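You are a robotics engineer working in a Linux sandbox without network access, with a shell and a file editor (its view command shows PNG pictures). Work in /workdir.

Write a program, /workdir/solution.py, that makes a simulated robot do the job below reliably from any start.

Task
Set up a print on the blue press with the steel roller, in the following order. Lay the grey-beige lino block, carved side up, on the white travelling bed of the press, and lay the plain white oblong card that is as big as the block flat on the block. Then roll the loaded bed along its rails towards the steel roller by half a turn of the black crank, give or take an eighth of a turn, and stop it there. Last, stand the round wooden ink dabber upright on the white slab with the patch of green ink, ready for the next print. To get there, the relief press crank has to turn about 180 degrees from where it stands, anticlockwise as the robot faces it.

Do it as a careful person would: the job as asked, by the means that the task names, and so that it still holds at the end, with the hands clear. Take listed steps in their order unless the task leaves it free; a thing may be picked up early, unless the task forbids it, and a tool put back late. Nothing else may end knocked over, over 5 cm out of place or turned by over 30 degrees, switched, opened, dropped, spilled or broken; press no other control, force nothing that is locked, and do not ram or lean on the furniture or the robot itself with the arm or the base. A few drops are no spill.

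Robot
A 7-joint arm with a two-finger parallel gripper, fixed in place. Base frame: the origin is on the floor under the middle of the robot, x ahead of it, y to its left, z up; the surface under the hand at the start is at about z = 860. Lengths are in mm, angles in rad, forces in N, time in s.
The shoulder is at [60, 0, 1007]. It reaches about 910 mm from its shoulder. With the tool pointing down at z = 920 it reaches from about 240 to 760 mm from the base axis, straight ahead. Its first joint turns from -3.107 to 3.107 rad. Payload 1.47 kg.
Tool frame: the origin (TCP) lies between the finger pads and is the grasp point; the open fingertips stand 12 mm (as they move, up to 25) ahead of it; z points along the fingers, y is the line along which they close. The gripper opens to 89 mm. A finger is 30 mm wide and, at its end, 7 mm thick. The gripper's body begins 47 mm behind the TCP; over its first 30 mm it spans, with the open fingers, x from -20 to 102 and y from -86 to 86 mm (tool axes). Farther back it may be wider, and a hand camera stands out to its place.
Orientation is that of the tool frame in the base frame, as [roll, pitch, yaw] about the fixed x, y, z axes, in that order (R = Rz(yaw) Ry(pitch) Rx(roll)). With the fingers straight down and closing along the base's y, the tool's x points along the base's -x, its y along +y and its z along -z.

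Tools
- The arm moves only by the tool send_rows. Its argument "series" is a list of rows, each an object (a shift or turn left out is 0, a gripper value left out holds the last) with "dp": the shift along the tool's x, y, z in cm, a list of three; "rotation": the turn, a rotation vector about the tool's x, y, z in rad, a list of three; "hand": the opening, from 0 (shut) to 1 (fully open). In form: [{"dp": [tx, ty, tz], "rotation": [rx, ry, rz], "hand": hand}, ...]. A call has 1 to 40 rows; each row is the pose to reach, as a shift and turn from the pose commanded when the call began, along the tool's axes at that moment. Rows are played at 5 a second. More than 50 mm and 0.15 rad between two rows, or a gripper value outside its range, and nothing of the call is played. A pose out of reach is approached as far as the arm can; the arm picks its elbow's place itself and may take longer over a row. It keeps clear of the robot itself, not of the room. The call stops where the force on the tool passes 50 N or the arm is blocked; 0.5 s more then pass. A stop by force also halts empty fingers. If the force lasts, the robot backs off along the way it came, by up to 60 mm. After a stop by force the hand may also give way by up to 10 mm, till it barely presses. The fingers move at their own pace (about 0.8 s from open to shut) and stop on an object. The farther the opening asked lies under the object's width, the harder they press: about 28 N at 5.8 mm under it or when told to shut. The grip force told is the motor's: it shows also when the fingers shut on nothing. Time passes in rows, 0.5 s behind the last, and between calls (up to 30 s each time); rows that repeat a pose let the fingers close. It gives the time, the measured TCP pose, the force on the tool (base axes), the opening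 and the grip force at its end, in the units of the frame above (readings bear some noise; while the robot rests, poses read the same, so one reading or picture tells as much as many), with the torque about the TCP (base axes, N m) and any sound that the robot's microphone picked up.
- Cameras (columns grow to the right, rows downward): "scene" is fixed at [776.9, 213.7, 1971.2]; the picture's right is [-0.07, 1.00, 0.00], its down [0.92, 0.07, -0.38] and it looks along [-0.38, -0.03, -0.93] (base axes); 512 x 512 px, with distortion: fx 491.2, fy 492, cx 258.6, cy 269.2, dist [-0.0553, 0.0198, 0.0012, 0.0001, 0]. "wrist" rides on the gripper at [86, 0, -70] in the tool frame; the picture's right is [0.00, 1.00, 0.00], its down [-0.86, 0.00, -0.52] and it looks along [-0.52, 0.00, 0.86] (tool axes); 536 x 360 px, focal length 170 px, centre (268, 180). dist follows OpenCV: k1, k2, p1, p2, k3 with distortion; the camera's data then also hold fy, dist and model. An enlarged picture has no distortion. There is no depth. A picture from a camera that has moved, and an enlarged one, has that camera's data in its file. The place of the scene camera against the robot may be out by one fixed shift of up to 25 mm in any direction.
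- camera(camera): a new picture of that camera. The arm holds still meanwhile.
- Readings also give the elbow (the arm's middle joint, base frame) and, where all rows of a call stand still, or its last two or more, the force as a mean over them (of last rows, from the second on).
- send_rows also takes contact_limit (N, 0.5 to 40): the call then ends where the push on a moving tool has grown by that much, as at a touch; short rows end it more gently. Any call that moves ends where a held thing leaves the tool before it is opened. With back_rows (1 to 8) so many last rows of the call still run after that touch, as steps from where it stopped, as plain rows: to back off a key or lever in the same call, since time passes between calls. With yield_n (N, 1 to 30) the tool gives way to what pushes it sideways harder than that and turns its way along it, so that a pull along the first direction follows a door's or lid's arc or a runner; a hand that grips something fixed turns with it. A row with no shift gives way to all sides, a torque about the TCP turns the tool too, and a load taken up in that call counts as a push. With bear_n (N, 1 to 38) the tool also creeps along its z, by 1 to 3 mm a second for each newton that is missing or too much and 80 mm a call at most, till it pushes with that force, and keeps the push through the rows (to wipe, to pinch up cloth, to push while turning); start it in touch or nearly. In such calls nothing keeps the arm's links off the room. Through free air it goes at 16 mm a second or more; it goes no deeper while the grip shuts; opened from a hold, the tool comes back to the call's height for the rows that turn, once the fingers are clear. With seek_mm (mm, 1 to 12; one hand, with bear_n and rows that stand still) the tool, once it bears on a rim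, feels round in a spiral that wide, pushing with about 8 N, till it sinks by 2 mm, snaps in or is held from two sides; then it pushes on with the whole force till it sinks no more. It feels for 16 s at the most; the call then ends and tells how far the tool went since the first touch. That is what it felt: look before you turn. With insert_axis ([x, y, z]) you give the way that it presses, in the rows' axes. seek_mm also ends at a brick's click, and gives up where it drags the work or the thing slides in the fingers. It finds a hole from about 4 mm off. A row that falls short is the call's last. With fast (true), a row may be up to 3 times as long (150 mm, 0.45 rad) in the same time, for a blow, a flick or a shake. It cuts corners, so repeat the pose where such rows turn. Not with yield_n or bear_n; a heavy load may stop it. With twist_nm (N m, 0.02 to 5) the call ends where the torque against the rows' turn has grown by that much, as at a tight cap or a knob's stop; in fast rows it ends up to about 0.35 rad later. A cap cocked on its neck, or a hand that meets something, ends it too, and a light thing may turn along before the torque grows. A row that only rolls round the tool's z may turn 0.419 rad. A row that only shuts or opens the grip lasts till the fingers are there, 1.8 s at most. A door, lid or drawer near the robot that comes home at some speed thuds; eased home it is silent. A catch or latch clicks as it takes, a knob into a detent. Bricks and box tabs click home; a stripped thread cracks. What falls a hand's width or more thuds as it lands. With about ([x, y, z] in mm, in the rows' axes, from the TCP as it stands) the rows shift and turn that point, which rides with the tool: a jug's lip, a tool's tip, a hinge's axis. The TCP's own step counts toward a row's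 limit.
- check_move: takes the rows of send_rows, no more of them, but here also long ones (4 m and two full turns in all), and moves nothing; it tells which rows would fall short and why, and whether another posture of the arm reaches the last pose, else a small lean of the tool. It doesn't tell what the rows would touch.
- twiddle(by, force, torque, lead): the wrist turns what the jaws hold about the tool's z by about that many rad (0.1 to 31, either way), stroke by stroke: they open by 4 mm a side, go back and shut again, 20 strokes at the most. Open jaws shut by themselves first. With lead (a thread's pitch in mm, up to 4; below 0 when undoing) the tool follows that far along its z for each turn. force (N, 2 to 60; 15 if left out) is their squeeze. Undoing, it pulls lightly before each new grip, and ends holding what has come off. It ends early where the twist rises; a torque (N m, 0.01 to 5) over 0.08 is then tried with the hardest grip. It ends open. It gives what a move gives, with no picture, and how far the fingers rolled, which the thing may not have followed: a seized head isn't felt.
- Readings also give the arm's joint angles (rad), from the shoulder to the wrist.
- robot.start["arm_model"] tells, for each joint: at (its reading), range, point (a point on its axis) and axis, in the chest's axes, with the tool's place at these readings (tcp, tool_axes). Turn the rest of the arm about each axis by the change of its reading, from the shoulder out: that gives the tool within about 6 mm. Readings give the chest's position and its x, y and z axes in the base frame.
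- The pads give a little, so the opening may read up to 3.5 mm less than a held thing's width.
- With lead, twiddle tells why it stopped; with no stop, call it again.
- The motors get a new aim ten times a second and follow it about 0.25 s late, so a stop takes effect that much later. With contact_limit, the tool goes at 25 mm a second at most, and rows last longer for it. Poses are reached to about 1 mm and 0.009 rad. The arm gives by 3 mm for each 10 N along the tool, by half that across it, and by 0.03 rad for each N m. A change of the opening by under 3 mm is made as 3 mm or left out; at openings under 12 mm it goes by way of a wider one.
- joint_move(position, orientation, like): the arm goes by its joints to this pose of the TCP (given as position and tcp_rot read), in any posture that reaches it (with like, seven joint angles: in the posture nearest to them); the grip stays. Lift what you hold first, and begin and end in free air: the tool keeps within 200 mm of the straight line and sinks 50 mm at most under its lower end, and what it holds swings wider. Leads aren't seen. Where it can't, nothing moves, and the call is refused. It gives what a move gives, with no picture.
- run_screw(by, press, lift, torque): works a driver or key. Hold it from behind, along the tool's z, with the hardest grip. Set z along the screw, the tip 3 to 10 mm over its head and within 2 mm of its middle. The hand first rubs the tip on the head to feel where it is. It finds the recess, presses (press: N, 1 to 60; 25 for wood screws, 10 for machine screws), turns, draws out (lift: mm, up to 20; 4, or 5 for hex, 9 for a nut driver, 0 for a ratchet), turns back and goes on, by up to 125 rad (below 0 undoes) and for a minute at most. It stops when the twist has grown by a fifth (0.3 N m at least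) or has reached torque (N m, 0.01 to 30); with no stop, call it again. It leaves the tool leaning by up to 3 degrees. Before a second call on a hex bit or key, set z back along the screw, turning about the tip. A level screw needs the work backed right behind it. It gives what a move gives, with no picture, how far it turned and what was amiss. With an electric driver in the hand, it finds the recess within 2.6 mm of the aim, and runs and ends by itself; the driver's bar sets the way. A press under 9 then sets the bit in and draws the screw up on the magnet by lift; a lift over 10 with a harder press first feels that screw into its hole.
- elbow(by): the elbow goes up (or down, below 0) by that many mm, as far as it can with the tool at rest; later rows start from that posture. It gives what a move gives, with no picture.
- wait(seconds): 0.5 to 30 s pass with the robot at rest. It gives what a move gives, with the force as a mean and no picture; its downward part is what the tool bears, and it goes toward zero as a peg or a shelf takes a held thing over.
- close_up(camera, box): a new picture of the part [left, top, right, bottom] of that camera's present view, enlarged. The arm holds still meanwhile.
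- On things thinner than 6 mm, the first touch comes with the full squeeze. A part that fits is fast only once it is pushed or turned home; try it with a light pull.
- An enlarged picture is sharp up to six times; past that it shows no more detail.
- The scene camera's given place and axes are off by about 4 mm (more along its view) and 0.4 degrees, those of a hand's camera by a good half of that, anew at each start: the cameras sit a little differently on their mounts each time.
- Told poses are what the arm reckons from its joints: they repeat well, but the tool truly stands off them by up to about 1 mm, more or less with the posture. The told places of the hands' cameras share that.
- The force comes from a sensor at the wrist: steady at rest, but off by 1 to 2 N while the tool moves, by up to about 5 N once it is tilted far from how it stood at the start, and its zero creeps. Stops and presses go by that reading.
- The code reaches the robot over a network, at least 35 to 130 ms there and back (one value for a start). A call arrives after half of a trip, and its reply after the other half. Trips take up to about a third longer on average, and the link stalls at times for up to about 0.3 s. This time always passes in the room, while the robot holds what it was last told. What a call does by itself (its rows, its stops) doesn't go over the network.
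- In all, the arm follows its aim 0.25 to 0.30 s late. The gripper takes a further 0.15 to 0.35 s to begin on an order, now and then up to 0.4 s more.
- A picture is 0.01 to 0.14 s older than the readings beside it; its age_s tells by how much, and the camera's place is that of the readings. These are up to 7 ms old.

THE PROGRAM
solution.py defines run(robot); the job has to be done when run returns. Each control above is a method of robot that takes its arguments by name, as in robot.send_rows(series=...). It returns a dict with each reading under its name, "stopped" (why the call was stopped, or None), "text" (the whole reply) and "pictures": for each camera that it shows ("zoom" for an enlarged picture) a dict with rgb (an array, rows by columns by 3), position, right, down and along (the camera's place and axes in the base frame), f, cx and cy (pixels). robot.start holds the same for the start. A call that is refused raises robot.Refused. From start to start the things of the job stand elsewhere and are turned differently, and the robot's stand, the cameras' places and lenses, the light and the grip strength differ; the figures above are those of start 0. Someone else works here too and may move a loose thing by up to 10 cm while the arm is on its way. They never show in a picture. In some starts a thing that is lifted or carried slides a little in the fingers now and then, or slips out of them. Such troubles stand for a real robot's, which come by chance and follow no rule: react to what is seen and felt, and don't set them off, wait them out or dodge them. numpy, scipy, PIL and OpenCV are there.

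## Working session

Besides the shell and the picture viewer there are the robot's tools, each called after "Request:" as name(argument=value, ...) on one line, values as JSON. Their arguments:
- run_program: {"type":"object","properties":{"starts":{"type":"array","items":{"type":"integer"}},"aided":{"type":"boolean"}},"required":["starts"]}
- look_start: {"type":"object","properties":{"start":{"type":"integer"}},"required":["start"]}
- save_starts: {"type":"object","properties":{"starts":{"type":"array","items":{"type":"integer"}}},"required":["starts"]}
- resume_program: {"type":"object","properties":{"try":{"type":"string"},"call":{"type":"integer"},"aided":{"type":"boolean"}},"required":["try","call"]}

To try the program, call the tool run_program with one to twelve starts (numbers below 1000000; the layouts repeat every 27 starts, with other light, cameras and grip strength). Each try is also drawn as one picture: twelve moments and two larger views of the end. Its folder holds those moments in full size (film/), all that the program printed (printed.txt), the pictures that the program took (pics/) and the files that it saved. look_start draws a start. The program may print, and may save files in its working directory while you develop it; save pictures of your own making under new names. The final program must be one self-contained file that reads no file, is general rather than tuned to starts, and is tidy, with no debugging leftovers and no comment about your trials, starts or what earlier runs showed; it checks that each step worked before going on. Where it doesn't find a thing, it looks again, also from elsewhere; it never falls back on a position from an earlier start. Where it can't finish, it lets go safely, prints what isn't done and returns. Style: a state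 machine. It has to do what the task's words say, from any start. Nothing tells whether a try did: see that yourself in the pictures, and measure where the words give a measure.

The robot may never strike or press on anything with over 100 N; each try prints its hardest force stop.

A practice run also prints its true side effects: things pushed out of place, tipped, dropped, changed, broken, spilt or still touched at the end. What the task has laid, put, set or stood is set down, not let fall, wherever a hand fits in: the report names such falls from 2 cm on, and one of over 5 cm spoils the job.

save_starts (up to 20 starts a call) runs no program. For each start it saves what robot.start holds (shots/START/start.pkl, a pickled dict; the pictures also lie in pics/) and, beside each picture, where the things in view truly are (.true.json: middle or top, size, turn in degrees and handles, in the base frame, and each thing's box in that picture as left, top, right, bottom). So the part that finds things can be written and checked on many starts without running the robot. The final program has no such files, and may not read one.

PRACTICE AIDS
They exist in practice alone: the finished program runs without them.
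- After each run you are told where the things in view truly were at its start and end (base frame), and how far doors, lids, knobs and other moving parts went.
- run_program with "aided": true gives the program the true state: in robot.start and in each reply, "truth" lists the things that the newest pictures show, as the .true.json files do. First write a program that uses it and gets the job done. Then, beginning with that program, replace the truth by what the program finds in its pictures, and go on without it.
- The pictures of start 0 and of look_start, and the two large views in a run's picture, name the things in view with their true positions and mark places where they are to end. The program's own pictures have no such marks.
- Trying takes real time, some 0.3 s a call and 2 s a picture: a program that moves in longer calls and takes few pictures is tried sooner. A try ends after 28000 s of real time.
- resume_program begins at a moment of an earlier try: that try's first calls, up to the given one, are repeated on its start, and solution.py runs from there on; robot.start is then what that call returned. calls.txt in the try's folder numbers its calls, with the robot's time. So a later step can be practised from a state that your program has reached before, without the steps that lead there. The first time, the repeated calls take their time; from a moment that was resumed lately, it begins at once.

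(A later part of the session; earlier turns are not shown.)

```bash
cd /workdir; cat src/c_slide.py
```

```text
# ---------------------------------------------------------------- sliding and pinching the flat things
# A sheet (the block or the card) has the pose (x, y, yaw of its long side). A push is (side, bend, length):
# both fingers bear on one edge and drive the sheet along yaw + side * 90 degrees, on an arc of that curvature.

PUSH_BEND = (1 / 150, 1 / 100)           # the tightest arcs for a push on a short and on a long edge
PUSH_LEVER = (3000.0, 2600.0)            # on an arc the fingers bear off the middle by this times the bend
RUN_UP = 9.0                             # the fingers come down this far behind the edge
INSET = 15.0                             # the sheet's middle stays this far within the bench's edge
PINCH_DIP, LAY_DIP = rad(40), rad(42)
PINCH_DEPTH, PINCH_CREEP = 33.0, 5.0     # the sheet ends this much less deep in the fingers as they shut
FEEL_SHORT = 28.0                        # the support is felt for this much short, in case the sheet has slid


def slid(pose, side, bend, length):
    """Where a push takes the sheet."""
    turn = bend * length
    chord = length * np.sinc(turn / (2 * np.pi))
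    course = pose[..., 2] + side * QUARTER + turn / 2
    return np.stack([pose[..., 0] + chord * np.cos(course), pose[..., 1] + chord * np.sin(course),
                     pose[..., 2] + turn], -1)


def length_to(pose, side, bend, y):
    """How long a push must be to bring the sheet's middle forward to y; NaN where it never does."""
    course = pose[..., 2] + side * QUARTER
    with np.errstate(invalid="ignore"):
        arrival = -np.arccos(np.cos(course) - bend * (y - pose[..., 1]))
        return (wrap(arrival - course) * np.sign(bend)) / np.abs(bend)


class Stance:
    """A way to hold the hand for a push along x: its orientation, its opening, and how little it is liked."""

    def __init__(self, R, gap, cost):
        self.R, self.gap, self.cost = R, gap, cost
        self.offset = {name: pushing_offset(R, gap, heading(0.0), thickness)
                       for name, thickness in THICKNESS.items()}
        self.toes = np.array([(x, side * (gap / 2 + out), tip_length(gap) - back)
                              for x in (-16, 16) for side in (-1, 1) for out, back in ((6, 0), (13, 10))])

    def poses(self, name, track, side, bend):
        """The tool's poses [..., step] as it pushes a sheet along `track` with its fingertips on the bench."""
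        side, bend = np.asarray(side)[..., None], np.asarray(bend)[..., None]
        contact = np.stack(np.broadcast_arrays(-SHEET_HALF[side % 2], -np.take(PUSH_LEVER, side % 2) * bend, 0), -1)
        frames = yawed(track[..., 2] + side * QUARTER)
        p = track * (1, 1, 0) + BENCH_Z * UP + (frames @ (contact + self.offset[name])[..., None])[..., 0]
        return p, frames @ self.R


# The hand stands upright or leans over the sheet, with the fingers side by side or, for narrow places, shut.
STANCES = sorted([Stance(R, 36.0, 0.5 * lean) for lean in rad([0, 20, 35, 48])
                  for R in (upright(0.0, -lean), upright(np.pi, lean))]
                 + [Stance(flatwise(0.0, QUARTER, side), 0.0, 0.8) for side in (1, -1)],
                 key=lambda stance: stance.cost)


def push_track(pose, side, bend, length, count):
    """Poses [..., count + 1] along pushes, the first of them a run-up behind the sheet."""
    side, bend, length = (np.asarray(value)[..., None] for value in (side, bend, length))
    along = np.concatenate([np.full(length.shape, -RUN_UP), length * np.linspace(0, 1, count)], -1)
    return slid(pose[..., None, :], side, np.where(along < 0, 0, bend), along)


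class Pinch:
    """A hold on a sheet's near long edge, and the poses that hinge it up or down about its far edge."""

    def __init__(self, name, camera_side, offset, depth):
        self.thickness, self.camera_side, self.offset, self.depth = THICKNESS[name], camera_side, offset, depth

    @staticmethod
    def at_edge(pose, edge, camera_side):
        """For sheets over the bench's edge: the hand's course, its offset to the left, and the depth it gets."""
        skew = wrap(pose[..., 2], np.pi)
        least = 12.0 if camera_side < 0 else -25.0      # on the right, the camera must miss the press's side frame
        offset = np.clip(25 * skew / rad(15), least, 25.0)
        overhang = (SHEET_HALF[1] - (pose[..., 1] - edge) / np.cos(skew)
                    + offset * np.tan(skew) - 16 * np.abs(np.tan(skew)))
        return skew + QUARTER, offset, np.minimum((overhang - 3) / np.cos(PINCH_DIP), PINCH_DEPTH)

    @staticmethod
    def is_possible(pose, edge, camera_side, spare=0.0):
        """Whether enough of the sheet stands over the edge; `spare` (0 to 1) leaves room for a push's error."""
        course, _, depth = Pinch.at_edge(pose, edge, camera_side)
        return ((depth >= 27 + 4 * spare) & (pose[..., 1] - edge >= 2 + 11 * spare)
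                & (np.abs(course - QUARTER) <= rad(61 - 7 * spare)))

    def hinged(self, middle, course, dip, slope, gap):
        """The lower finger bears the near edge of a sheet that rises by `slope` from where it lay at `middle`."""
        ahead, left = heading(course), heading(course + QUARTER)
        edge = (middle + SHEET_HALF[1] * ahead + self.offset * left
                - 2 * SHEET_HALF[1] * (np.cos(slope) * ahead - np.sin(slope) * UP))
        along, across = np.cos(dip) * ahead - np.sin(dip) * UP, np.sin(dip) * ahead + np.cos(dip) * UP
        return Way(edge + (self.depth - tip_length(gap)) * along + gap / 2 * across,
                   flatwise(course, dip, self.camera_side), gap)

    def held(self, middle, course, dip):
        """The shut hand holds the sheet with its far edge where it would be if it lay at `middle`."""
        return self.hinged(middle, course, dip, dip, self.thickness)._replace(gap=0.0)

    def rim(self):
        """Points round the held sheet, in the tool's frame."""
        tcp, R, _ = self.held(np.zeros(3), QUARTER, 0.0)
        return (outline((0, 0, 0), SHEET_HALF, 0.0) - tcp) @ R

    def pick_up(self, middle, course):
        """The ways down in front of the bench, and those that get under the sheet and hinge it up."""
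        wide = (self.thickness + 9 + self.depth * np.sin(PINCH_DIP)) / np.cos(PINCH_DIP)
        narrow, ahead = self.thickness + 14, heading(course)
        under = self.hinged(middle, course, PINCH_DIP, 0.0, wide)
        before = shifted(under, -40 * ahead - 4 * UP)
        top = PINCH_DIP - 7 / (2 * SHEET_HALF[1])
        lift = [self.hinged(middle, course, PINCH_DIP, t * top, np.interp(t, (0.15, 1), (wide, narrow)))
                for t in np.linspace(0, 1, 7)]
        raised = shifted(self.held(middle, course, PINCH_DIP), 2 * ahead + 4 * UP)._replace(gap=narrow)
        return [shifted(before, 100 * UP), before], [shifted(under, -4 * UP), *lift, raised]

    def let_down(self, middle, course):
        """From where the far edge touches: the ways that open, lower the near edge and draw out."""
        gap, back = 36.0, -heading(course)
        first = LAY_DIP - (gap - self.thickness) / (4 * SHEET_HALF[1])
        last = np.arcsin((2 + 7 * np.cos(LAY_DIP) + self.depth * np.sin(LAY_DIP)) / (2 * SHEET_HALF[1]))
        ways = [self.hinged(middle, course, LAY_DIP, slope, gap) for slope in np.linspace(first, last, 4)]
        return ways + [shifted(ways[-1], out * back + up * UP) for out, up in ((32, 0), (40, 25), (55, 45))]


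class Transfer:
    """The ways that take a sheet from `pose` at the bench's edge to `end`, where the hand's course is `end_course`.

    It is carried along the lane y = `lane`, with its far edge at the height z and tilted by `dip`."""

    def __init__(self, name, pose, edge, end, end_course, camera_side, lane, z, dip):
        course, offset, depth = Pinch.at_edge(pose, edge, camera_side)
        middle, high = at_height(pose, BENCH_Z), BED_Z + 32
        self.pinch = pinch = Pinch(name, camera_side, offset, depth)
        self.down, self.lift = pinch.pick_up(middle, course)
        pinch.depth -= PINCH_CREEP
        self.carry = [pinch.held(middle + 22 * heading(course) + 18 * UP, course, PINCH_DIP),
                      pinch.held(np.array([pose[0], lane, z]), course, dip),
                      pinch.held(np.array([end[0], lane, z]), end_course, dip),
                      pinch.held(np.array([end[0], lane, high]), end_course, dip),
                      pinch.held(at_height(end, high) - FEEL_SHORT * heading(end_course), end_course, LAY_DIP)]
        self.path = self.down + self.lift + self.carry + pinch.let_down(end, end_course)

    def sheet_room(self, boxes):
        """How near the carried sheet comes to the boxes."""
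        p, R, _ = subdivide([self.carry], 15.0, 0.1)
        return clearance(boxes, placed(self.pinch.rim(), p, R)).min()


class EdgeChart:
    """How awkward it is for the arm to take a sheet to the bed from each place and skew at the bench's edge."""

    def __init__(self, arm, boxes, edge, end):
        xs, skews = np.arange(-300.0, 340.0, 30.0), rad(np.arange(-54, 55, 18))
        paths = [Transfer("block", np.array([x, edge + INSET, skew]), edge, end, QUARTER, side,
                          -250.0, BENCH_Z + 22, rad(55)).path for side, x, skew in product((1, -1), xs, skews)]
        costs = np.full(len(paths), np.inf)
        for cost, index, _ in arm.rank(boxes, paths, np.zeros(len(paths)), most=None)[::-1]:
            costs[index] = cost
        costs = np.minimum(0.6 * (costs - min(costs.min(), 100)), 25.0)
        self.tables = {side: RegularGridInterpolator((xs, skews), table, bounds_error=False, fill_value=np.inf)
                       for side, table in zip((1, -1), costs.reshape(2, len(xs), len(skews)))}
        self.failures = []           # poses from which the arm found no way after all

    def cost(self, pose, camera_side):
        place = np.column_stack([pose[:, 0], wrap(pose[:, 2], np.pi)])
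        cost = self.tables[camera_side](place) + 0.5 * (place[:, 1] / rad(40)) ** 2
        for x, _, yaw in self.failures:
            cost += 25 * np.exp(-(((place - (x, wrap(yaw, np.pi))) / (35, rad(15))) ** 2).sum(1))
        return cost


class SlidePlanner:
    """Finds up to three pushes that leave a sheet over the bench's edge where the hand can pinch it."""

    def __init__(self, name, fixed, loose, edge, chart):
        self.name, self.edge, self.chart = name, edge, chart
        self.fixed, self.loose, self.boxes = fixed, loose, fixed + loose + [bench(edge)]

    def pinch_cost(self, pose, mind_the_hand):
        """How awkward the pinch is at the poses [n, 3]; endless where there is none."""
        best = np.full(len(pose), np.inf)
        for camera_side in (1, -1):
            fit = Pinch.is_possible(pose, self.edge, camera_side, spare=1.0)
            cost = self.chart.cost(pose[fit], camera_side)
            if mind_the_hand:
                course, offset, _ = Pinch.at_edge(pose[fit], self.edge, camera_side)
                way = Pinch(self.name, camera_side, 0.0, PINCH_DEPTH).held(BENCH_Z * UP, 0.0, PINCH_DIP)
                p = pose[fit] * (1, 1, 0) + yawed(course) @ way.p + offset[:, None] * heading(course + QUARTER)
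                cost += hand_cost(self.boxes, p[:, None], (yawed(course) @ way.R)[:, None], 20.0, 4.0)
            best[fit] = np.minimum(best[fit], cost)
        return best

    def stance_cost(self, stance, track, side, bend):
        """The cost of the pushes in that stance; endless where the hand would meet something."""
        p, R = stance.poses(self.name, track, side, bend)
        toes = placed(stance.toes, p + UP, R)
        cost = (stance.cost + hand_cost(self.boxes, p, R, stance.gap, 3.0)
                + shortfall(clearance(self.fixed + self.loose, toes).min((-1, -2)), 10.0, 3.0))
        within = (toes[..., ::2, 1] - self.edge).reshape(toes.shape[:-2] + (2, 2)).max(-2)
        climbs = ((within[..., 0, :] < 3) & (within.max(-2) > -3)).any(-1)
        off_bench = (within[..., 0, :].max(-1) < 3) | (toes[..., 0].min((-1, -2)) < BENCH_LEFT + 5)
        return np.where(climbs | off_bench, np.inf, cost)

    def push_cost(self, pose, push):
        """The cost of the pushes [n, 3] from the poses; endless where the sheet or the hand would meet something."""
        side, bend, length = push[:, 0].astype(int), push[:, 1], push[:, 2]
        track = push_track(pose, side, bend, length, 7)
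        rim, cost = outline(track[:, 1:], SHEET_HALF, BENCH_Z - 25), np.zeros(len(push))
        for boxes, weight, wanted, least in ((self.loose, 3, 14.0, -3.0), (self.fixed, 2, 6.0, -7.0)):
            room = clearance(boxes, rim).min(2)
            on_the_way = room[:, 1:].min(1) - np.minimum(room[:, 0], 0)      # an overlap at the start may be left
            cost += weight * shortfall(np.minimum(on_the_way, room[:, -1]), wanted, least)
        inset = np.minimum(track[:, 1:, 1] - self.edge, track[:, 1:, 0] - BENCH_LEFT - 30)
        cost[inset.min(1) < np.minimum(inset[:, 0], INSET) - 2] = np.inf
        hand = np.full(len(push), np.inf)
        for stance in STANCES:
            open_ = np.isfinite(cost) & (hand > stance.cost + 0.4)
            hand[open_] = np.minimum(
                hand[open_], self.stance_cost(stance, track[open_][:, [0, 2, 4, 7]], side[open_], bend[open_]))
        return cost + hand

    def options(self, pose, lengths):
        """All pushes from the poses [n, 3], to the edge or by the given lengths: (from which pose, push, end)."""
        kinds = np.array([(side, PUSH_BEND[side % 2] * part) for side in range(4) for part in (-1, -0.5, 1e-4, 0.5, 1)])
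        parent, kind = (grid.ravel() for grid in np.indices((len(pose), len(kinds))))
        side, bend = kinds[kind].T
        reach = length_to(pose[parent], side, bend, self.edge + INSET)
        length = np.concatenate([reach] + [np.full(len(parent), value) for value in lengths])
        parent, side, bend = (np.tile(column, len(lengths) + 1) for column in (parent, side, bend))
        keep = (length > 1) & (length < 260) & (np.abs(bend * length) < rad(100))
        parent, push = parent[keep], np.column_stack([side, bend, length])[keep]
        return parent, push, slid(pose[parent], *push.T)

    def plan(self, start):
        """First pushes of the best plans, best first; failing those, pushes that bring the sheet into the open."""
        pose, spent, first, found = start[None], np.zeros(1), None, []
        for depth in range(3):
            parent, push, end = self.options(pose, np.arange(20, 230, 20) if depth < 2 else ())
            cost = spent[parent] + 1 + push[:, 2] / 250 + 0.4 * np.abs(push[:, 1] * push[:, 2])
            opening = push if first is None else first[parent]
            total = cost + self.pinch_cost(end, mind_the_hand=False)
            order = np.argsort(total)[:min(2500, np.isfinite(total).sum())]
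            total = (cost[order] + self.push_cost(pose[parent[order]], push[order])
                     + self.pinch_cost(end[order], mind_the_hand=True))
            found += [(total[k], tuple(opening[order[k]])) for k in np.flatnonzero(np.isfinite(total))]
            if depth == 2 or min(found, default=(np.inf,))[0] < depth + 2.9:
                break
            order = np.argsort(cost)
            order = order[(end[order, 1] > self.edge + 5) & (end[order, 1] < -160)]
            if depth:
                cell = np.round(end[order] / (15, 15, rad(10))).astype(int) % (1000, 1000, 18)
                order = order[np.sort(np.unique(cell, axis=0, return_index=True)[1])][:5000]
            cost = cost[order] + self.push_cost(pose[parent[order]], push[order])
            free = np.isfinite(cost)
            pose, spent, first = end[order[free]], cost[free], opening[order[free]]
            if not depth:
                gain = abs(start[1] - self.edge - 90) - np.abs(pose[:, 1] - self.edge - 90)
                found += [(100 + spent[k] - gain[k] / 30, tuple(first[k])) for k in np.flatnonzero(gain > 8)]
        return [(int(side), bend, length) for side, bend, length in dict.fromkeys(push for _, push in sorted(found))]
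```

```bash
cd /workdir; cat src/e_job.py
```

```text
# ---------------------------------------------------------------- the job

STEPS = ("the block is not laid on the bed", "the card is not laid on the block",
         "the crank is not turned by half a turn", "the dabber does not stand on the slab")
MOST_VISITS = {"slide_sheet": 12, "lay_sheet": 9, "square_sheet": 7, "part_sheets": 5, "turn_crank": 6, "move_dabber": 5, "recover": 8}
BLOCK_SHIFT = -5.0            # the block lies a little left of the bed's middle, to stay short of the roller
CARD_SHORT = 1.5              # the card is laid this much short, so that any error is on the near side
GRIP_HEIGHT = 72.0            # on the dabber, over its foot


class Job:
    """A state machine: each state is a method that gives the next one, and the last gives None."""

    def __init__(self, robot):
        self.robot, self.arm = robot, Arm(robot)
        self.step = 0                    # index into STEPS
        self.visits = Counter()
        self.places = {}                 # name: (x, y, yaw) as last seen
        self.levels = {}                 # name: height of what the thing rests on
        self.doubts = {}                 # name: the pose at which it last seemed to have moved
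        self.edges = []                  # measurements of the y of the bench's front
        self.crank = self.crank_start = self.bed_x = self.chart = self.pinch = None

    def run(self):
        state = self.find_press
        try:
            while state:
                self.visits[self.step, state.__name__] += 1
                if self.visits[self.step, state.__name__] > MOST_VISITS.get(state.__name__, np.inf):
                    raise GiveUp("too many tries")
                try:
                    state = state()
                except (Trouble, self.robot.Refused) as trouble:
                    print(f"{state.__name__}: {trouble}")
                    state = self.recover
        except GiveUp as reason:
            try:
                self.let_go()
            except (Trouble, self.robot.Refused) as trouble:
                print(f"The hand could not be drawn back: {trouble}")
            print(f"Not finished ({reason}): " + "; ".join(STEPS[self.step:]) + ".")

    # ---- what is known of the room

    @property
    def edge(self):
        return float(np.median(self.edges)) if self.edges else -420.0

    @property
    def sheet(self):
        return ("block", "card")[self.step]

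    def loose_boxes(self, *without):
        shapes = {"block": [(SHEET_HALF, THICKNESS["block"])], "card": [(SHEET_HALF, THICKNESS["card"])],
                  "slab": [(SLAB_HALF, SLAB_THICKNESS)], "dabber": [((22, 22), 25.0), ((13, 13), DABBER_HEIGHT + 1)]}
        return [standing(pose, half, self.levels[name], height) for name, pose in self.places.items()
                if name not in without for half, height in shapes[name]]

    def fixed_boxes(self):
        angles = np.arange(0, 2 * np.pi, 0.5) if self.crank is None else [self.crank]
        return furniture(self.edge) + [one for angle in angles for one in crank_boxes(angle)]

    def boxes(self, *without):
        return [bench(self.edge)] + self.fixed_boxes() + self.loose_boxes(*without)

    def block_is_on_card(self, margin):
        """Whether the block lies over the card, if that were wider all round by the margin."""
        block = self.places["block"]
        under = placed(grid((-60, 61, -45, 46), 5.0, -25.0), at_height(block, BENCH_Z), yawed(block[2]))
        return clearance(self.loose_boxes("block", "dabber", "slab"), under).min() < margin

    def approach(self, paths, costs, purpose, boxes=None):
        """Rises, and goes to the start of the best of the paths; gives its index."""
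        self.rise()
        index = self.arm.approach(boxes or self.boxes(), paths, costs)
        if index is None:
            raise Trouble(f"no way for the arm to {purpose}")
        return index

    def rise(self):
        """Takes the hand up to travelling height by the roomiest way."""
        here = self.arm.here
        if here.p[2] > TRAVEL_Z - 30 and here.p[1] < -180:
            return
        paths = [[here] * 4 + [self.arm.overhead(here)]]
        for back, front, up in product((0.0, 40.0), (0.0, 60.0, 130.0), (12.0, 70.0)):
            first = shifted(here, 12 * UP - back * here.R[:, 2])
            second = shifted(first, (0, -min(front, max(first.p[1] + 340, 0)), 0))
            paths.append([here, first, second, shifted(second, up * UP), self.arm.overhead(second)])
        p, R, gap = subdivide(paths, 15.0, 0.15)
        crowding = (np.maximum(25 - hand_room(self.boxes(), p, R, gap), 0) ** 2).sum(1)
        detour = np.linalg.norm(np.diff(p, axis=1), axis=2).sum(1)
        strain = self.arm.model.follow([], np.tile(self.arm.posture, (len(paths), 1)), p[:, 3:], R[:, 3:])
        self.arm.move(paths[np.argmin(crowding + detour + 100 * np.minimum(strain, 20))][1:], slack=30.0)

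    # ---- the states that take stock

    def find_press(self):
        """Finds the press roughly, from afar, and makes its frame the working one."""
        arm = self.arm
        for turn in (-0.7, -0.7, 0.0):
            views = [View(self.robot.camera(camera="scene")["pictures"]["scene"], arm, from_wrist=False), self.view()]
            pose, match = spot_press(views, around(arm.model.shoulder, 1000), 12.0, rad(np.arange(0, 360, 5)))
            if match > 0.4:
                arm.move_frame(pose)
                return self.measure_press
            posture = arm.posture + turn * np.eye(7)[0]
            _, _, tcp, tool = arm.model.chain(posture[None])
            arm.swing(Way(tcp[0], tool[0], arm.gap), posture)
        raise GiveUp("the press is nowhere to be seen")

    def measure_press(self):
        """Views the press from three sides, to set the working frame exactly and to true up the hand's camera."""
        views = [self.look(np.array([x, y, BED_Z]), turn, distance) for x, y, turn, distance in
                 ((0, -140, 0.0, 330.0), (-150, -60, 1.6, 290.0), (-180, -60, -1.6, 290.0))]
        pose, error, support = fit_press(views, spot_press(views, around((0, 0), 60), 3.0, rad(np.arange(-8, 9)))[0])
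        if support < 0.65:
            raise Trouble("the press can't be made out")
        self.arm.move_frame(pose)
        self.arm.camera_error += error
        self.locate_crank()
        self.crank_start = self.crank
        return self.survey_bench

    def survey_bench(self):
        """Finds the bench's edge and all that lies on the bench."""
        for x, turn in ((30, 0.0), (-100, 0.6), (150, -0.6)):
            view = self.look(np.array([x, -250.0, BENCH_Z]), turn, 400.0)
            edge = spot_bench_edge(view, self.wood(view), (BENCH_LEFT + 30, 400), (-480, -260))
            if edge is not None:
                break
        else:
            raise GiveUp("the bench's edge can't be made out")
        self.edges.append(edge)
        self.notice(view)
        for name in LOOKS:
            if (name not in self.places or name == "dabber") and not self.locate_on_bench(name):
                raise GiveUp(f"the {name} is nowhere to be seen")
        return self.find_sheet

    # ---- the states of a sheet

    def find_sheet(self):
        name = self.sheet
        self.locate_sheet(name)
        if self.levels[name] > BENCH_Z:
            return self.check_sheet
        if name == "block" and self.block_is_on_card(margin=-2.5):
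            return self.part_sheets
        over_edge = any(Pinch.is_possible(self.places[name], self.edge, side) for side in (1, -1))
        return self.lay_sheet if over_edge else self.slide_sheet

    def push_paths(self, planner, push):
        """The hand's paths for a push, in every stance and with several ways in and out, and their costs."""
        side, bend, length = push
        track, paths, costs = push_track(self.places[planner.name], side, bend, length, 9), [], []
        for stance in STANCES:
            cost = planner.stance_cost(stance, track, side, bend)
            stroke = [Way(p, R, stance.gap) for p, R in zip(*stance.poses(planner.name, track, side, bend))]
            off = shifted(stroke[-1], 3 * UP - 5 * heading(track[-1, 2] + side * QUARTER))
            first, midway, last = (shifted(way, 12 * UP) for way in (stroke[0], stroke[5], off))
            from_above = [[way, way, shifted(way, 15 * UP - 35 * way.R[:, 2])] for way in (first, last)]
            from_front = [[way, way, shifted(way, (0, min(-310 - way.p[1], 0), 0))] for way in (first, last)]
            ways_in = (from_above[0], from_front[0], [first, midway, from_front[1][2]])
            for (k, way_in), (m, way_out) in product(enumerate(ways_in), enumerate((from_above[1], from_front[1]))):
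                paths.append([*way_in[::-1], *stroke, off, *way_out])
                costs.append(cost + 0.1 * (k + m))
        return paths, costs

    def slide_sheet(self):
        """Makes the first push of a plan that brings the sheet over the bench's edge."""
        name, arm = self.sheet, self.arm
        self.rise()
        self.chart = self.chart or EdgeChart(arm, [bench(self.edge)] + self.fixed_boxes(), self.edge,
                                             np.array([self.bed_x + BLOCK_SHIFT, 0.0, BED_Z]))
        planner = SlidePlanner(name, self.fixed_boxes(), self.loose_boxes(name), self.edge, self.chart)
        for push in planner.plan(self.places[name])[:25]:
            paths, costs = self.push_paths(planner, push)
            index = arm.approach(self.boxes(name), paths, costs)
            if index is not None:
                break
        else:
            raise Trouble(f"no push brings the {name} to the edge")
        way_in, stroke, way_out = paths[index][:3], paths[index][3:-4], paths[index][-4:]
        arm.move(way_in[1:])
        free_force = arm.reply["ft_force"][2]
        landed = arm.feel_down(stroke[0].p[2], 5.0, 3.0) and arm.here.p[2] < stroke[0].p[2] + 3.5
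        if self.has_moved(name) or not landed:
            arm.move(way_in[::-1])
            return self.find_sheet
        arm.scrape(stroke, free_force)
        self.places[name] = slid(self.places[name], *push)
        arm.move(way_out)
        return self.find_sheet

    def part_sheets(self):
        """Gets the block off the card: the fingers spread, one bearing on the card and one against the block."""
        arm, block, card = self.arm, self.places["block"], self.places["card"]
        others, paths, costs = self.fixed_boxes() + self.loose_boxes("block", "card"), [], []
        gaps = np.linspace(0.0, 72.0, 19)
        for side, offset, share, facing in product(range(4), np.arange(-0.8, 0.9, 0.2), (0.0, 0.5, 1.0), (1, -1)):
            course = block[2] + side * QUARTER
            out = heading(course)
            spot = (at_height(block, BENCH_Z + THICKNESS["card"]) + (SHEET_HALF[side % 2] + 20) * out
                    + offset * SHEET_HALF[1 - side % 2] * heading(course + QUARTER))
            ends = np.array([block - (1 - share) * gaps[-1] * out, card + share * gaps[-1] * out])
            hold = -clearance([standing(card, SHEET_HALF, BENCH_Z, 1.0)], spot - 25 * UP)
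            inset = min(spot[1] + share * gaps[-1] * out[1], *ends[:, 1], *(ends[:, 0] - BENCH_LEFT + self.edge))
            ways = []
            for gap in gaps:
                R = leaning(course, -2.5 / (gap + 12)) @ upright(course - facing * QUARTER)
                ways.append(Way(spot + share * gap * out - R @ (0, -facing * (gap / 2 + 6), tip_length(gap)), R, gap))
            paths.append([shifted(ways[0], 40 * UP), *ways, shifted(ways[-1], 40 * UP)])
            costs.append(shortfall(hold, 12.0, 1.0) + shortfall(inset - self.edge, 50.0, 15.0) + abs(offset) + share
                         + shortfall(clearance(others, outline(ends, SHEET_HALF, BENCH_Z - 25)).min(), 20.0, -3.0)
                         + (block - card) @ out / 30)
        above, *stroke, away = paths[self.approach(paths, costs, "part block and card", self.boxes("block", "card"))]
        arm.move([shifted(stroke[0], 12 * UP)])
        free_force = arm.reply["ft_force"][2]
        if not arm.feel_down(stroke[0].p[2], 5.0, 3.0) or arm.here.p[2] > stroke[0].p[2] + 3.5:
            raise Trouble("the fingers didn't come down on the card")
        arm.scrape(stroke, free_force + 5)
        arm.move([away])
        return self.find_sheet

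    def sheet_target(self):
        """Where the sheet belongs, and the height of what it lies on there."""
        if self.sheet == "block":
            return np.array([self.bed_x + BLOCK_SHIFT, 0.0, 0.0]), BED_Z
        x, y, yaw = self.places["block"]
        return np.array([x, y, wrap(yaw, np.pi)]), BED_Z + THICKNESS["block"]

    def lay_sheet(self):
        """Pinches the sheet at the bench's edge, carries it to the bed and lays it down."""
        name, arm = self.sheet, self.arm
        pose, (target, level), boxes = self.places[name], self.sheet_target(), self.boxes(name)
        end_course = target[2] + QUARTER
        end = at_height(target, level) - CARD_SHORT * (name == "card") * heading(end_course)
        transfers, costs = [], []
        for side, lane, rise, dip in product((1, -1), (-270.0, -215.0), (22.0, 118.0), (LAY_DIP, rad(65))):
            if Pinch.is_possible(pose, self.edge, side):
                transfers.append(Transfer(name, pose, self.edge, end, end_course, side, lane, BENCH_Z + rise, dip))
                costs.append(2 * shortfall(transfers[-1].sheet_room(boxes), 20.0, 6.0)
                             + rise / 100 + 0.5 * (dip > LAY_DIP))
        self.rise()
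        index = arm.approach(boxes, [transfer.path for transfer in transfers], costs)
        if index is None:
            if self.chart:
                self.chart.failures.append(pose)
            return self.slide_sheet
        pinch, down, lift, carry = (getattr(transfers[index], part) for part in ("pinch", "down", "lift", "carry"))
        arm.move(down[1:])
        if self.has_moved(name):
            arm.move(down[::-1])
            return self.find_sheet
        arm.move(lift, step=8.0)
        arm.grip(0.0)
        if not arm.holding:
            arm.move(lift[-3::-1], step=10.0)
            arm.move(down[::-1])
            return self.find_sheet
        self.pinch = pinch
        del self.places[name]
        arm.move(carry, step=25.0)
        self.put_sheet_down(end, end_course)
        self.places[name], self.levels[name] = target, level
        return self.find_sheet

    def put_sheet_down(self, middle, course):
        """Feels for the support with the sheet's far edge, then lowers the near edge and draws the fingers out."""
        arm, pinch = self.arm, self.pinch
        if not arm.holding:
            raise Trouble("the sheet is no longer in the fingers")
        expected = pinch.held(middle, course, LAY_DIP).p[2]
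        if not arm.feel_down(expected, 12.0, 1.5):
            raise Trouble("the sheet found no support")
        early = arm.here.p[2] - expected
        pinch.depth = np.clip(pinch.depth - early / np.sin(LAY_DIP), 3.0, 42.0)
        touch = pinch.held(middle, course, LAY_DIP)
        arm.move([shifted(arm.here, 4 * UP), shifted(touch, 4 * UP), shifted(touch, 0.5 * UP)], step=8.0)
        self.pinch = None
        arm.move(pinch.let_down(middle, course), step=6.0)

    def misfit(self):
        """For the side where the sheet stands farthest over its place: how far, the way to push, and where."""
        target, _ = self.sheet_target()
        corners = (outline(self.places[self.sheet], SHEET_HALF, 0.0)[:4] - at_height(target, 0))
        worst = []
        for side in range(4):
            course = target[2] + side * QUARTER
            over, left = -corners @ heading(course) - SHEET_HALF[side % 2], corners @ heading(course + QUARTER)
            a, b = np.argsort(-over)[:2]
            turn = (over[a] - over[b]) / (left[a] - left[b])
            room = SHEET_HALF[1 - side % 2] - 18
            lever = np.clip(1500 * turn / max((over[a] + over[b]) / 2, 1.0), -room, room)
            spot = (at_height(target, BED_Z) - SHEET_HALF[side % 2] * heading(course)
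                    + ((left[a] + left[b]) / 2 + lever) * heading(course + QUARTER))
            worst.append((over[a], course, spot))
        return max(worst, key=lambda entry: entry[0])

    def check_sheet(self):
        squared = self.visits[self.step, "square_sheet"]
        if self.misfit()[0] > {"block": 14.0, "card": 5.0}[self.sheet] + max(0, 2.5 * (squared - 2)):
            return self.square_sheet
        self.step += 1
        return self.find_sheet if self.step == 1 else self.find_crank

    def square_sheet(self):
        """Pushes the side that stands over back to where it belongs, with shut fingers."""
        arm, (over, course, spot) = self.arm, self.misfit()
        ahead = heading(course)
        # A finger that hangs over the card's edge pinches it on to the block, so one that leans back is preferred.
        hands = [(leaning(course + QUARTER, aside) @ leaning(course, CHAMFER * (k % 2) - overhang)
                  @ upright(course + k * QUARTER), 1.5 * abs(aside) + 4 * abs(overhang + rad(10)))
                 for aside, overhang, k in product(rad([0, -18, 18, -32, 32]), rad(np.arange(-30, 41, 10)), range(4))
                 if k % 2 == 0 or overhang > rad(15)]
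        paths = []
        for R, _ in hands:
            end = Way(spot + 1.5 * UP + pushing_offset(R, 0.0, ahead, 5.0) + ahead, R, 0.0)
            start = shifted(end, -(over + 1 + RUN_UP) * ahead)
            above = shifted(start, 40 * UP)
            paths.append([above, start, end, shifted(end, -6 * ahead), above])
        index = self.approach(paths, [cost for _, cost in hands], f"square the {self.sheet}", self.boxes(self.sheet))
        above, start, end, off, _ = paths[index]
        arm.move([shifted(start, 14 * UP)])
        touched = arm.feel_down(start.p[2] - 1.5, 4.0, 3.0)
        rise = (arm.here.p - start.p)[2]
        if touched and rise > 2.5:
            raise Trouble("the fingers came down on something")
        level = (1.5 + rise if touched else 0.0) * UP
        arm.move([shifted(way, level) for way in (start, end)], step=0.9)      # a brisk push tips the card up
        arm.move([shifted(off, level), above], step=10.0)
        return self.find_sheet

    # ---- the crank

    def find_crank(self):
        self.locate_crank()
        if abs(self.crank - self.crank_start - np.pi) > rad(15):
            return self.turn_crank
        self.step += 1
        return self.find_dabber

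    def turn_crank(self):
        """Takes the handle between the fingers and leads it round its circle."""
        arm, goal = self.arm, self.crank_start + np.pi
        circle = handle_point(np.linspace(self.crank, goal, 31), HANDLE_Y[0] + 20)
        hands = [(upright(-QUARTER, -rad(lean)), lean / 100) for lean in (20, 30, 40)]
        hands += [(upright(QUARTER, rad(lean)), lean / 100) for lean in (50, 60, 68)]
        paths = []
        for R, _ in hands:
            ways = [Way(point - 6 * R[:, 2], R, 2 * HANDLE_RADIUS) for point in circle]
            first, last = ways[0]._replace(gap=56.0), ways[-1]._replace(gap=44.0)
            before, after = shifted(first, -65 * R[:, 2]), shifted(last, -45 * R[:, 2] - (0, 35, 0))
            clear = shifted(after, (0, -30, 60))
            paths.append([before, first, *ways, last, after, clear])
        boxes = [bench(self.edge), box((-14, 14), (-126, -112), (CRANK_Z - 14, CRANK_Z + 14))]
        index = self.approach(paths, [cost for _, cost in hands], "turn the crank",
                              boxes + furniture(self.edge) + self.loose_boxes())
        _, first, *ways, last, after, clear = paths[index]
        arm.move([first], step=15.0)
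        arm.grip(2 * HANDLE_RADIUS - 4)
        for arc in (ways[1:11], ways[11:21], ways[21:]):
            in_hand = arm.reply["finger_gap"] > arm.gap + 1.2
            if not in_hand or arm.try_move([way._replace(gap=arm.gap) for way in arc], step=12.0, slack=20.0):
                break
        arm.grip(last.gap)
        arm.move([shifted(arm.here, after.p - last.p), shifted(arm.here, clear.p - last.p)], slack=25.0)
        return self.find_crank

    # ---- the dabber

    def find_dabber(self):
        self.locate_dabber()
        if self.levels["dabber"] > BENCH_Z and apart(self.places["dabber"], self.places["slab"]) < 20:
            self.step += 1
            return self.finish
        return self.move_dabber

    def dabber_track(self):
        """The places of the TCP as it carries the dabber: low over the bench, then up and over the slab."""
        source = at_height(self.places["dabber"], self.levels["dabber"] + GRIP_HEIGHT)
        goal = at_height(self.places["slab"], BENCH_Z + SLAB_THICKNESS + GRIP_HEIGHT)
        low, high = source[2] + 7, goal[2] + 26
        corner = source if apart(source, goal) < 170 else np.array([source[0], min(source[1], -225.0), 0.0])
        near = goal + (corner - goal) * min(125.0 / apart(corner, goal), 1.0)
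        return [source, *(at_height(point, low) for point in (source, corner, near)),
                at_height(near, high), at_height(goal, high), goal]

    def move_dabber(self):
        """Takes the dabber by its handle, carries it to the slab and stands it on the ink."""
        arm, track = self.arm, self.dabber_track()
        outward = np.arctan2(*(track[-1] - arm.model.shoulder)[1::-1])
        self.rise()
        for lean in rad([12, 28, 42, 55]):
            paths, costs = [], []
            for facing, start, turn in product((0, np.pi), rad(np.arange(-30, 181, 35)), (0, -0.5, 0.5)):
                first, last = (upright(course + facing, lean * np.cos(facing)) for course in (start, outward + turn))
                ways = [Way(p, R, gap) for p, R, gap in zip(track, [first] * 3 + [last] * 4, [60.0] + [0.0] * 5 + [60.0])]
                before, after = (shifted(way, -55 * way.R[:, 2] + 30 * UP) for way in (ways[0], ways[-1]))
                paths.append([before, *ways, after])
                costs.append(0.3 * abs(start - outward - turn) + 0.3 * abs(turn) + 0.1 * facing)
            index = arm.approach(self.boxes("dabber"), paths, costs)
            if index is not None:
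                break
        else:
            raise Trouble("no way for the arm to move the dabber")
        before, take, *carry, over, put, after = paths[index]
        if self.has_moved("dabber"):
            return self.find_dabber
        arm.move([take], step=15.0)
        arm.grip(0.0)
        if not arm.holding:
            arm.move([take, before])
            return self.find_dabber
        del self.places["dabber"]
        arm.move(carry, step=25.0)
        if self.has_moved("slab"):
            raise Trouble("the slab has been moved")
        arm.move([over], step=25.0)
        if not arm.holding or not arm.feel_down(put.p[2], 14.0, 3.0):
            raise Trouble("the dabber didn't come down on the slab")
        arm.move([shifted(arm.here, 0.8 * UP)])
        arm.grip(put.gap)
        self.places["dabber"], self.levels["dabber"] = self.places["slab"], BENCH_Z + SLAB_THICKNESS
        arm.move([shifted(arm.here, after.p - put.p)], step=20.0)
        return self.find_dabber

    # ---- mishaps and the end

    def let_go(self):
        """Sets down whatever is in the fingers and draws the hand back."""
        arm = self.arm
        if arm.holding:
            arm.feel_down(BENCH_Z + 10, 0.0, 2.0)
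        self.pinch = None
        arm.grip(max(arm.gap, 44.0))
        if arm.here.p[2] < TRAVEL_Z - 60:
            arm.try_move([shifted(arm.here, -35 * arm.here.R[:, 2] + 10 * UP)], step=10.0)
        self.rise()

    def recover(self):
        self.let_go()
        if self.crank_start is None:
            return self.find_press
        if not self.visits[0, "find_sheet"]:
            return self.survey_bench
        return (self.find_sheet, self.find_sheet, self.find_crank, self.find_dabber, self.finish)[self.step]

    def finish(self):
        self.rise()
        print("Done: the block and the card lie on the bed, the crank is turned and the dabber stands on the ink.")
        return None
```

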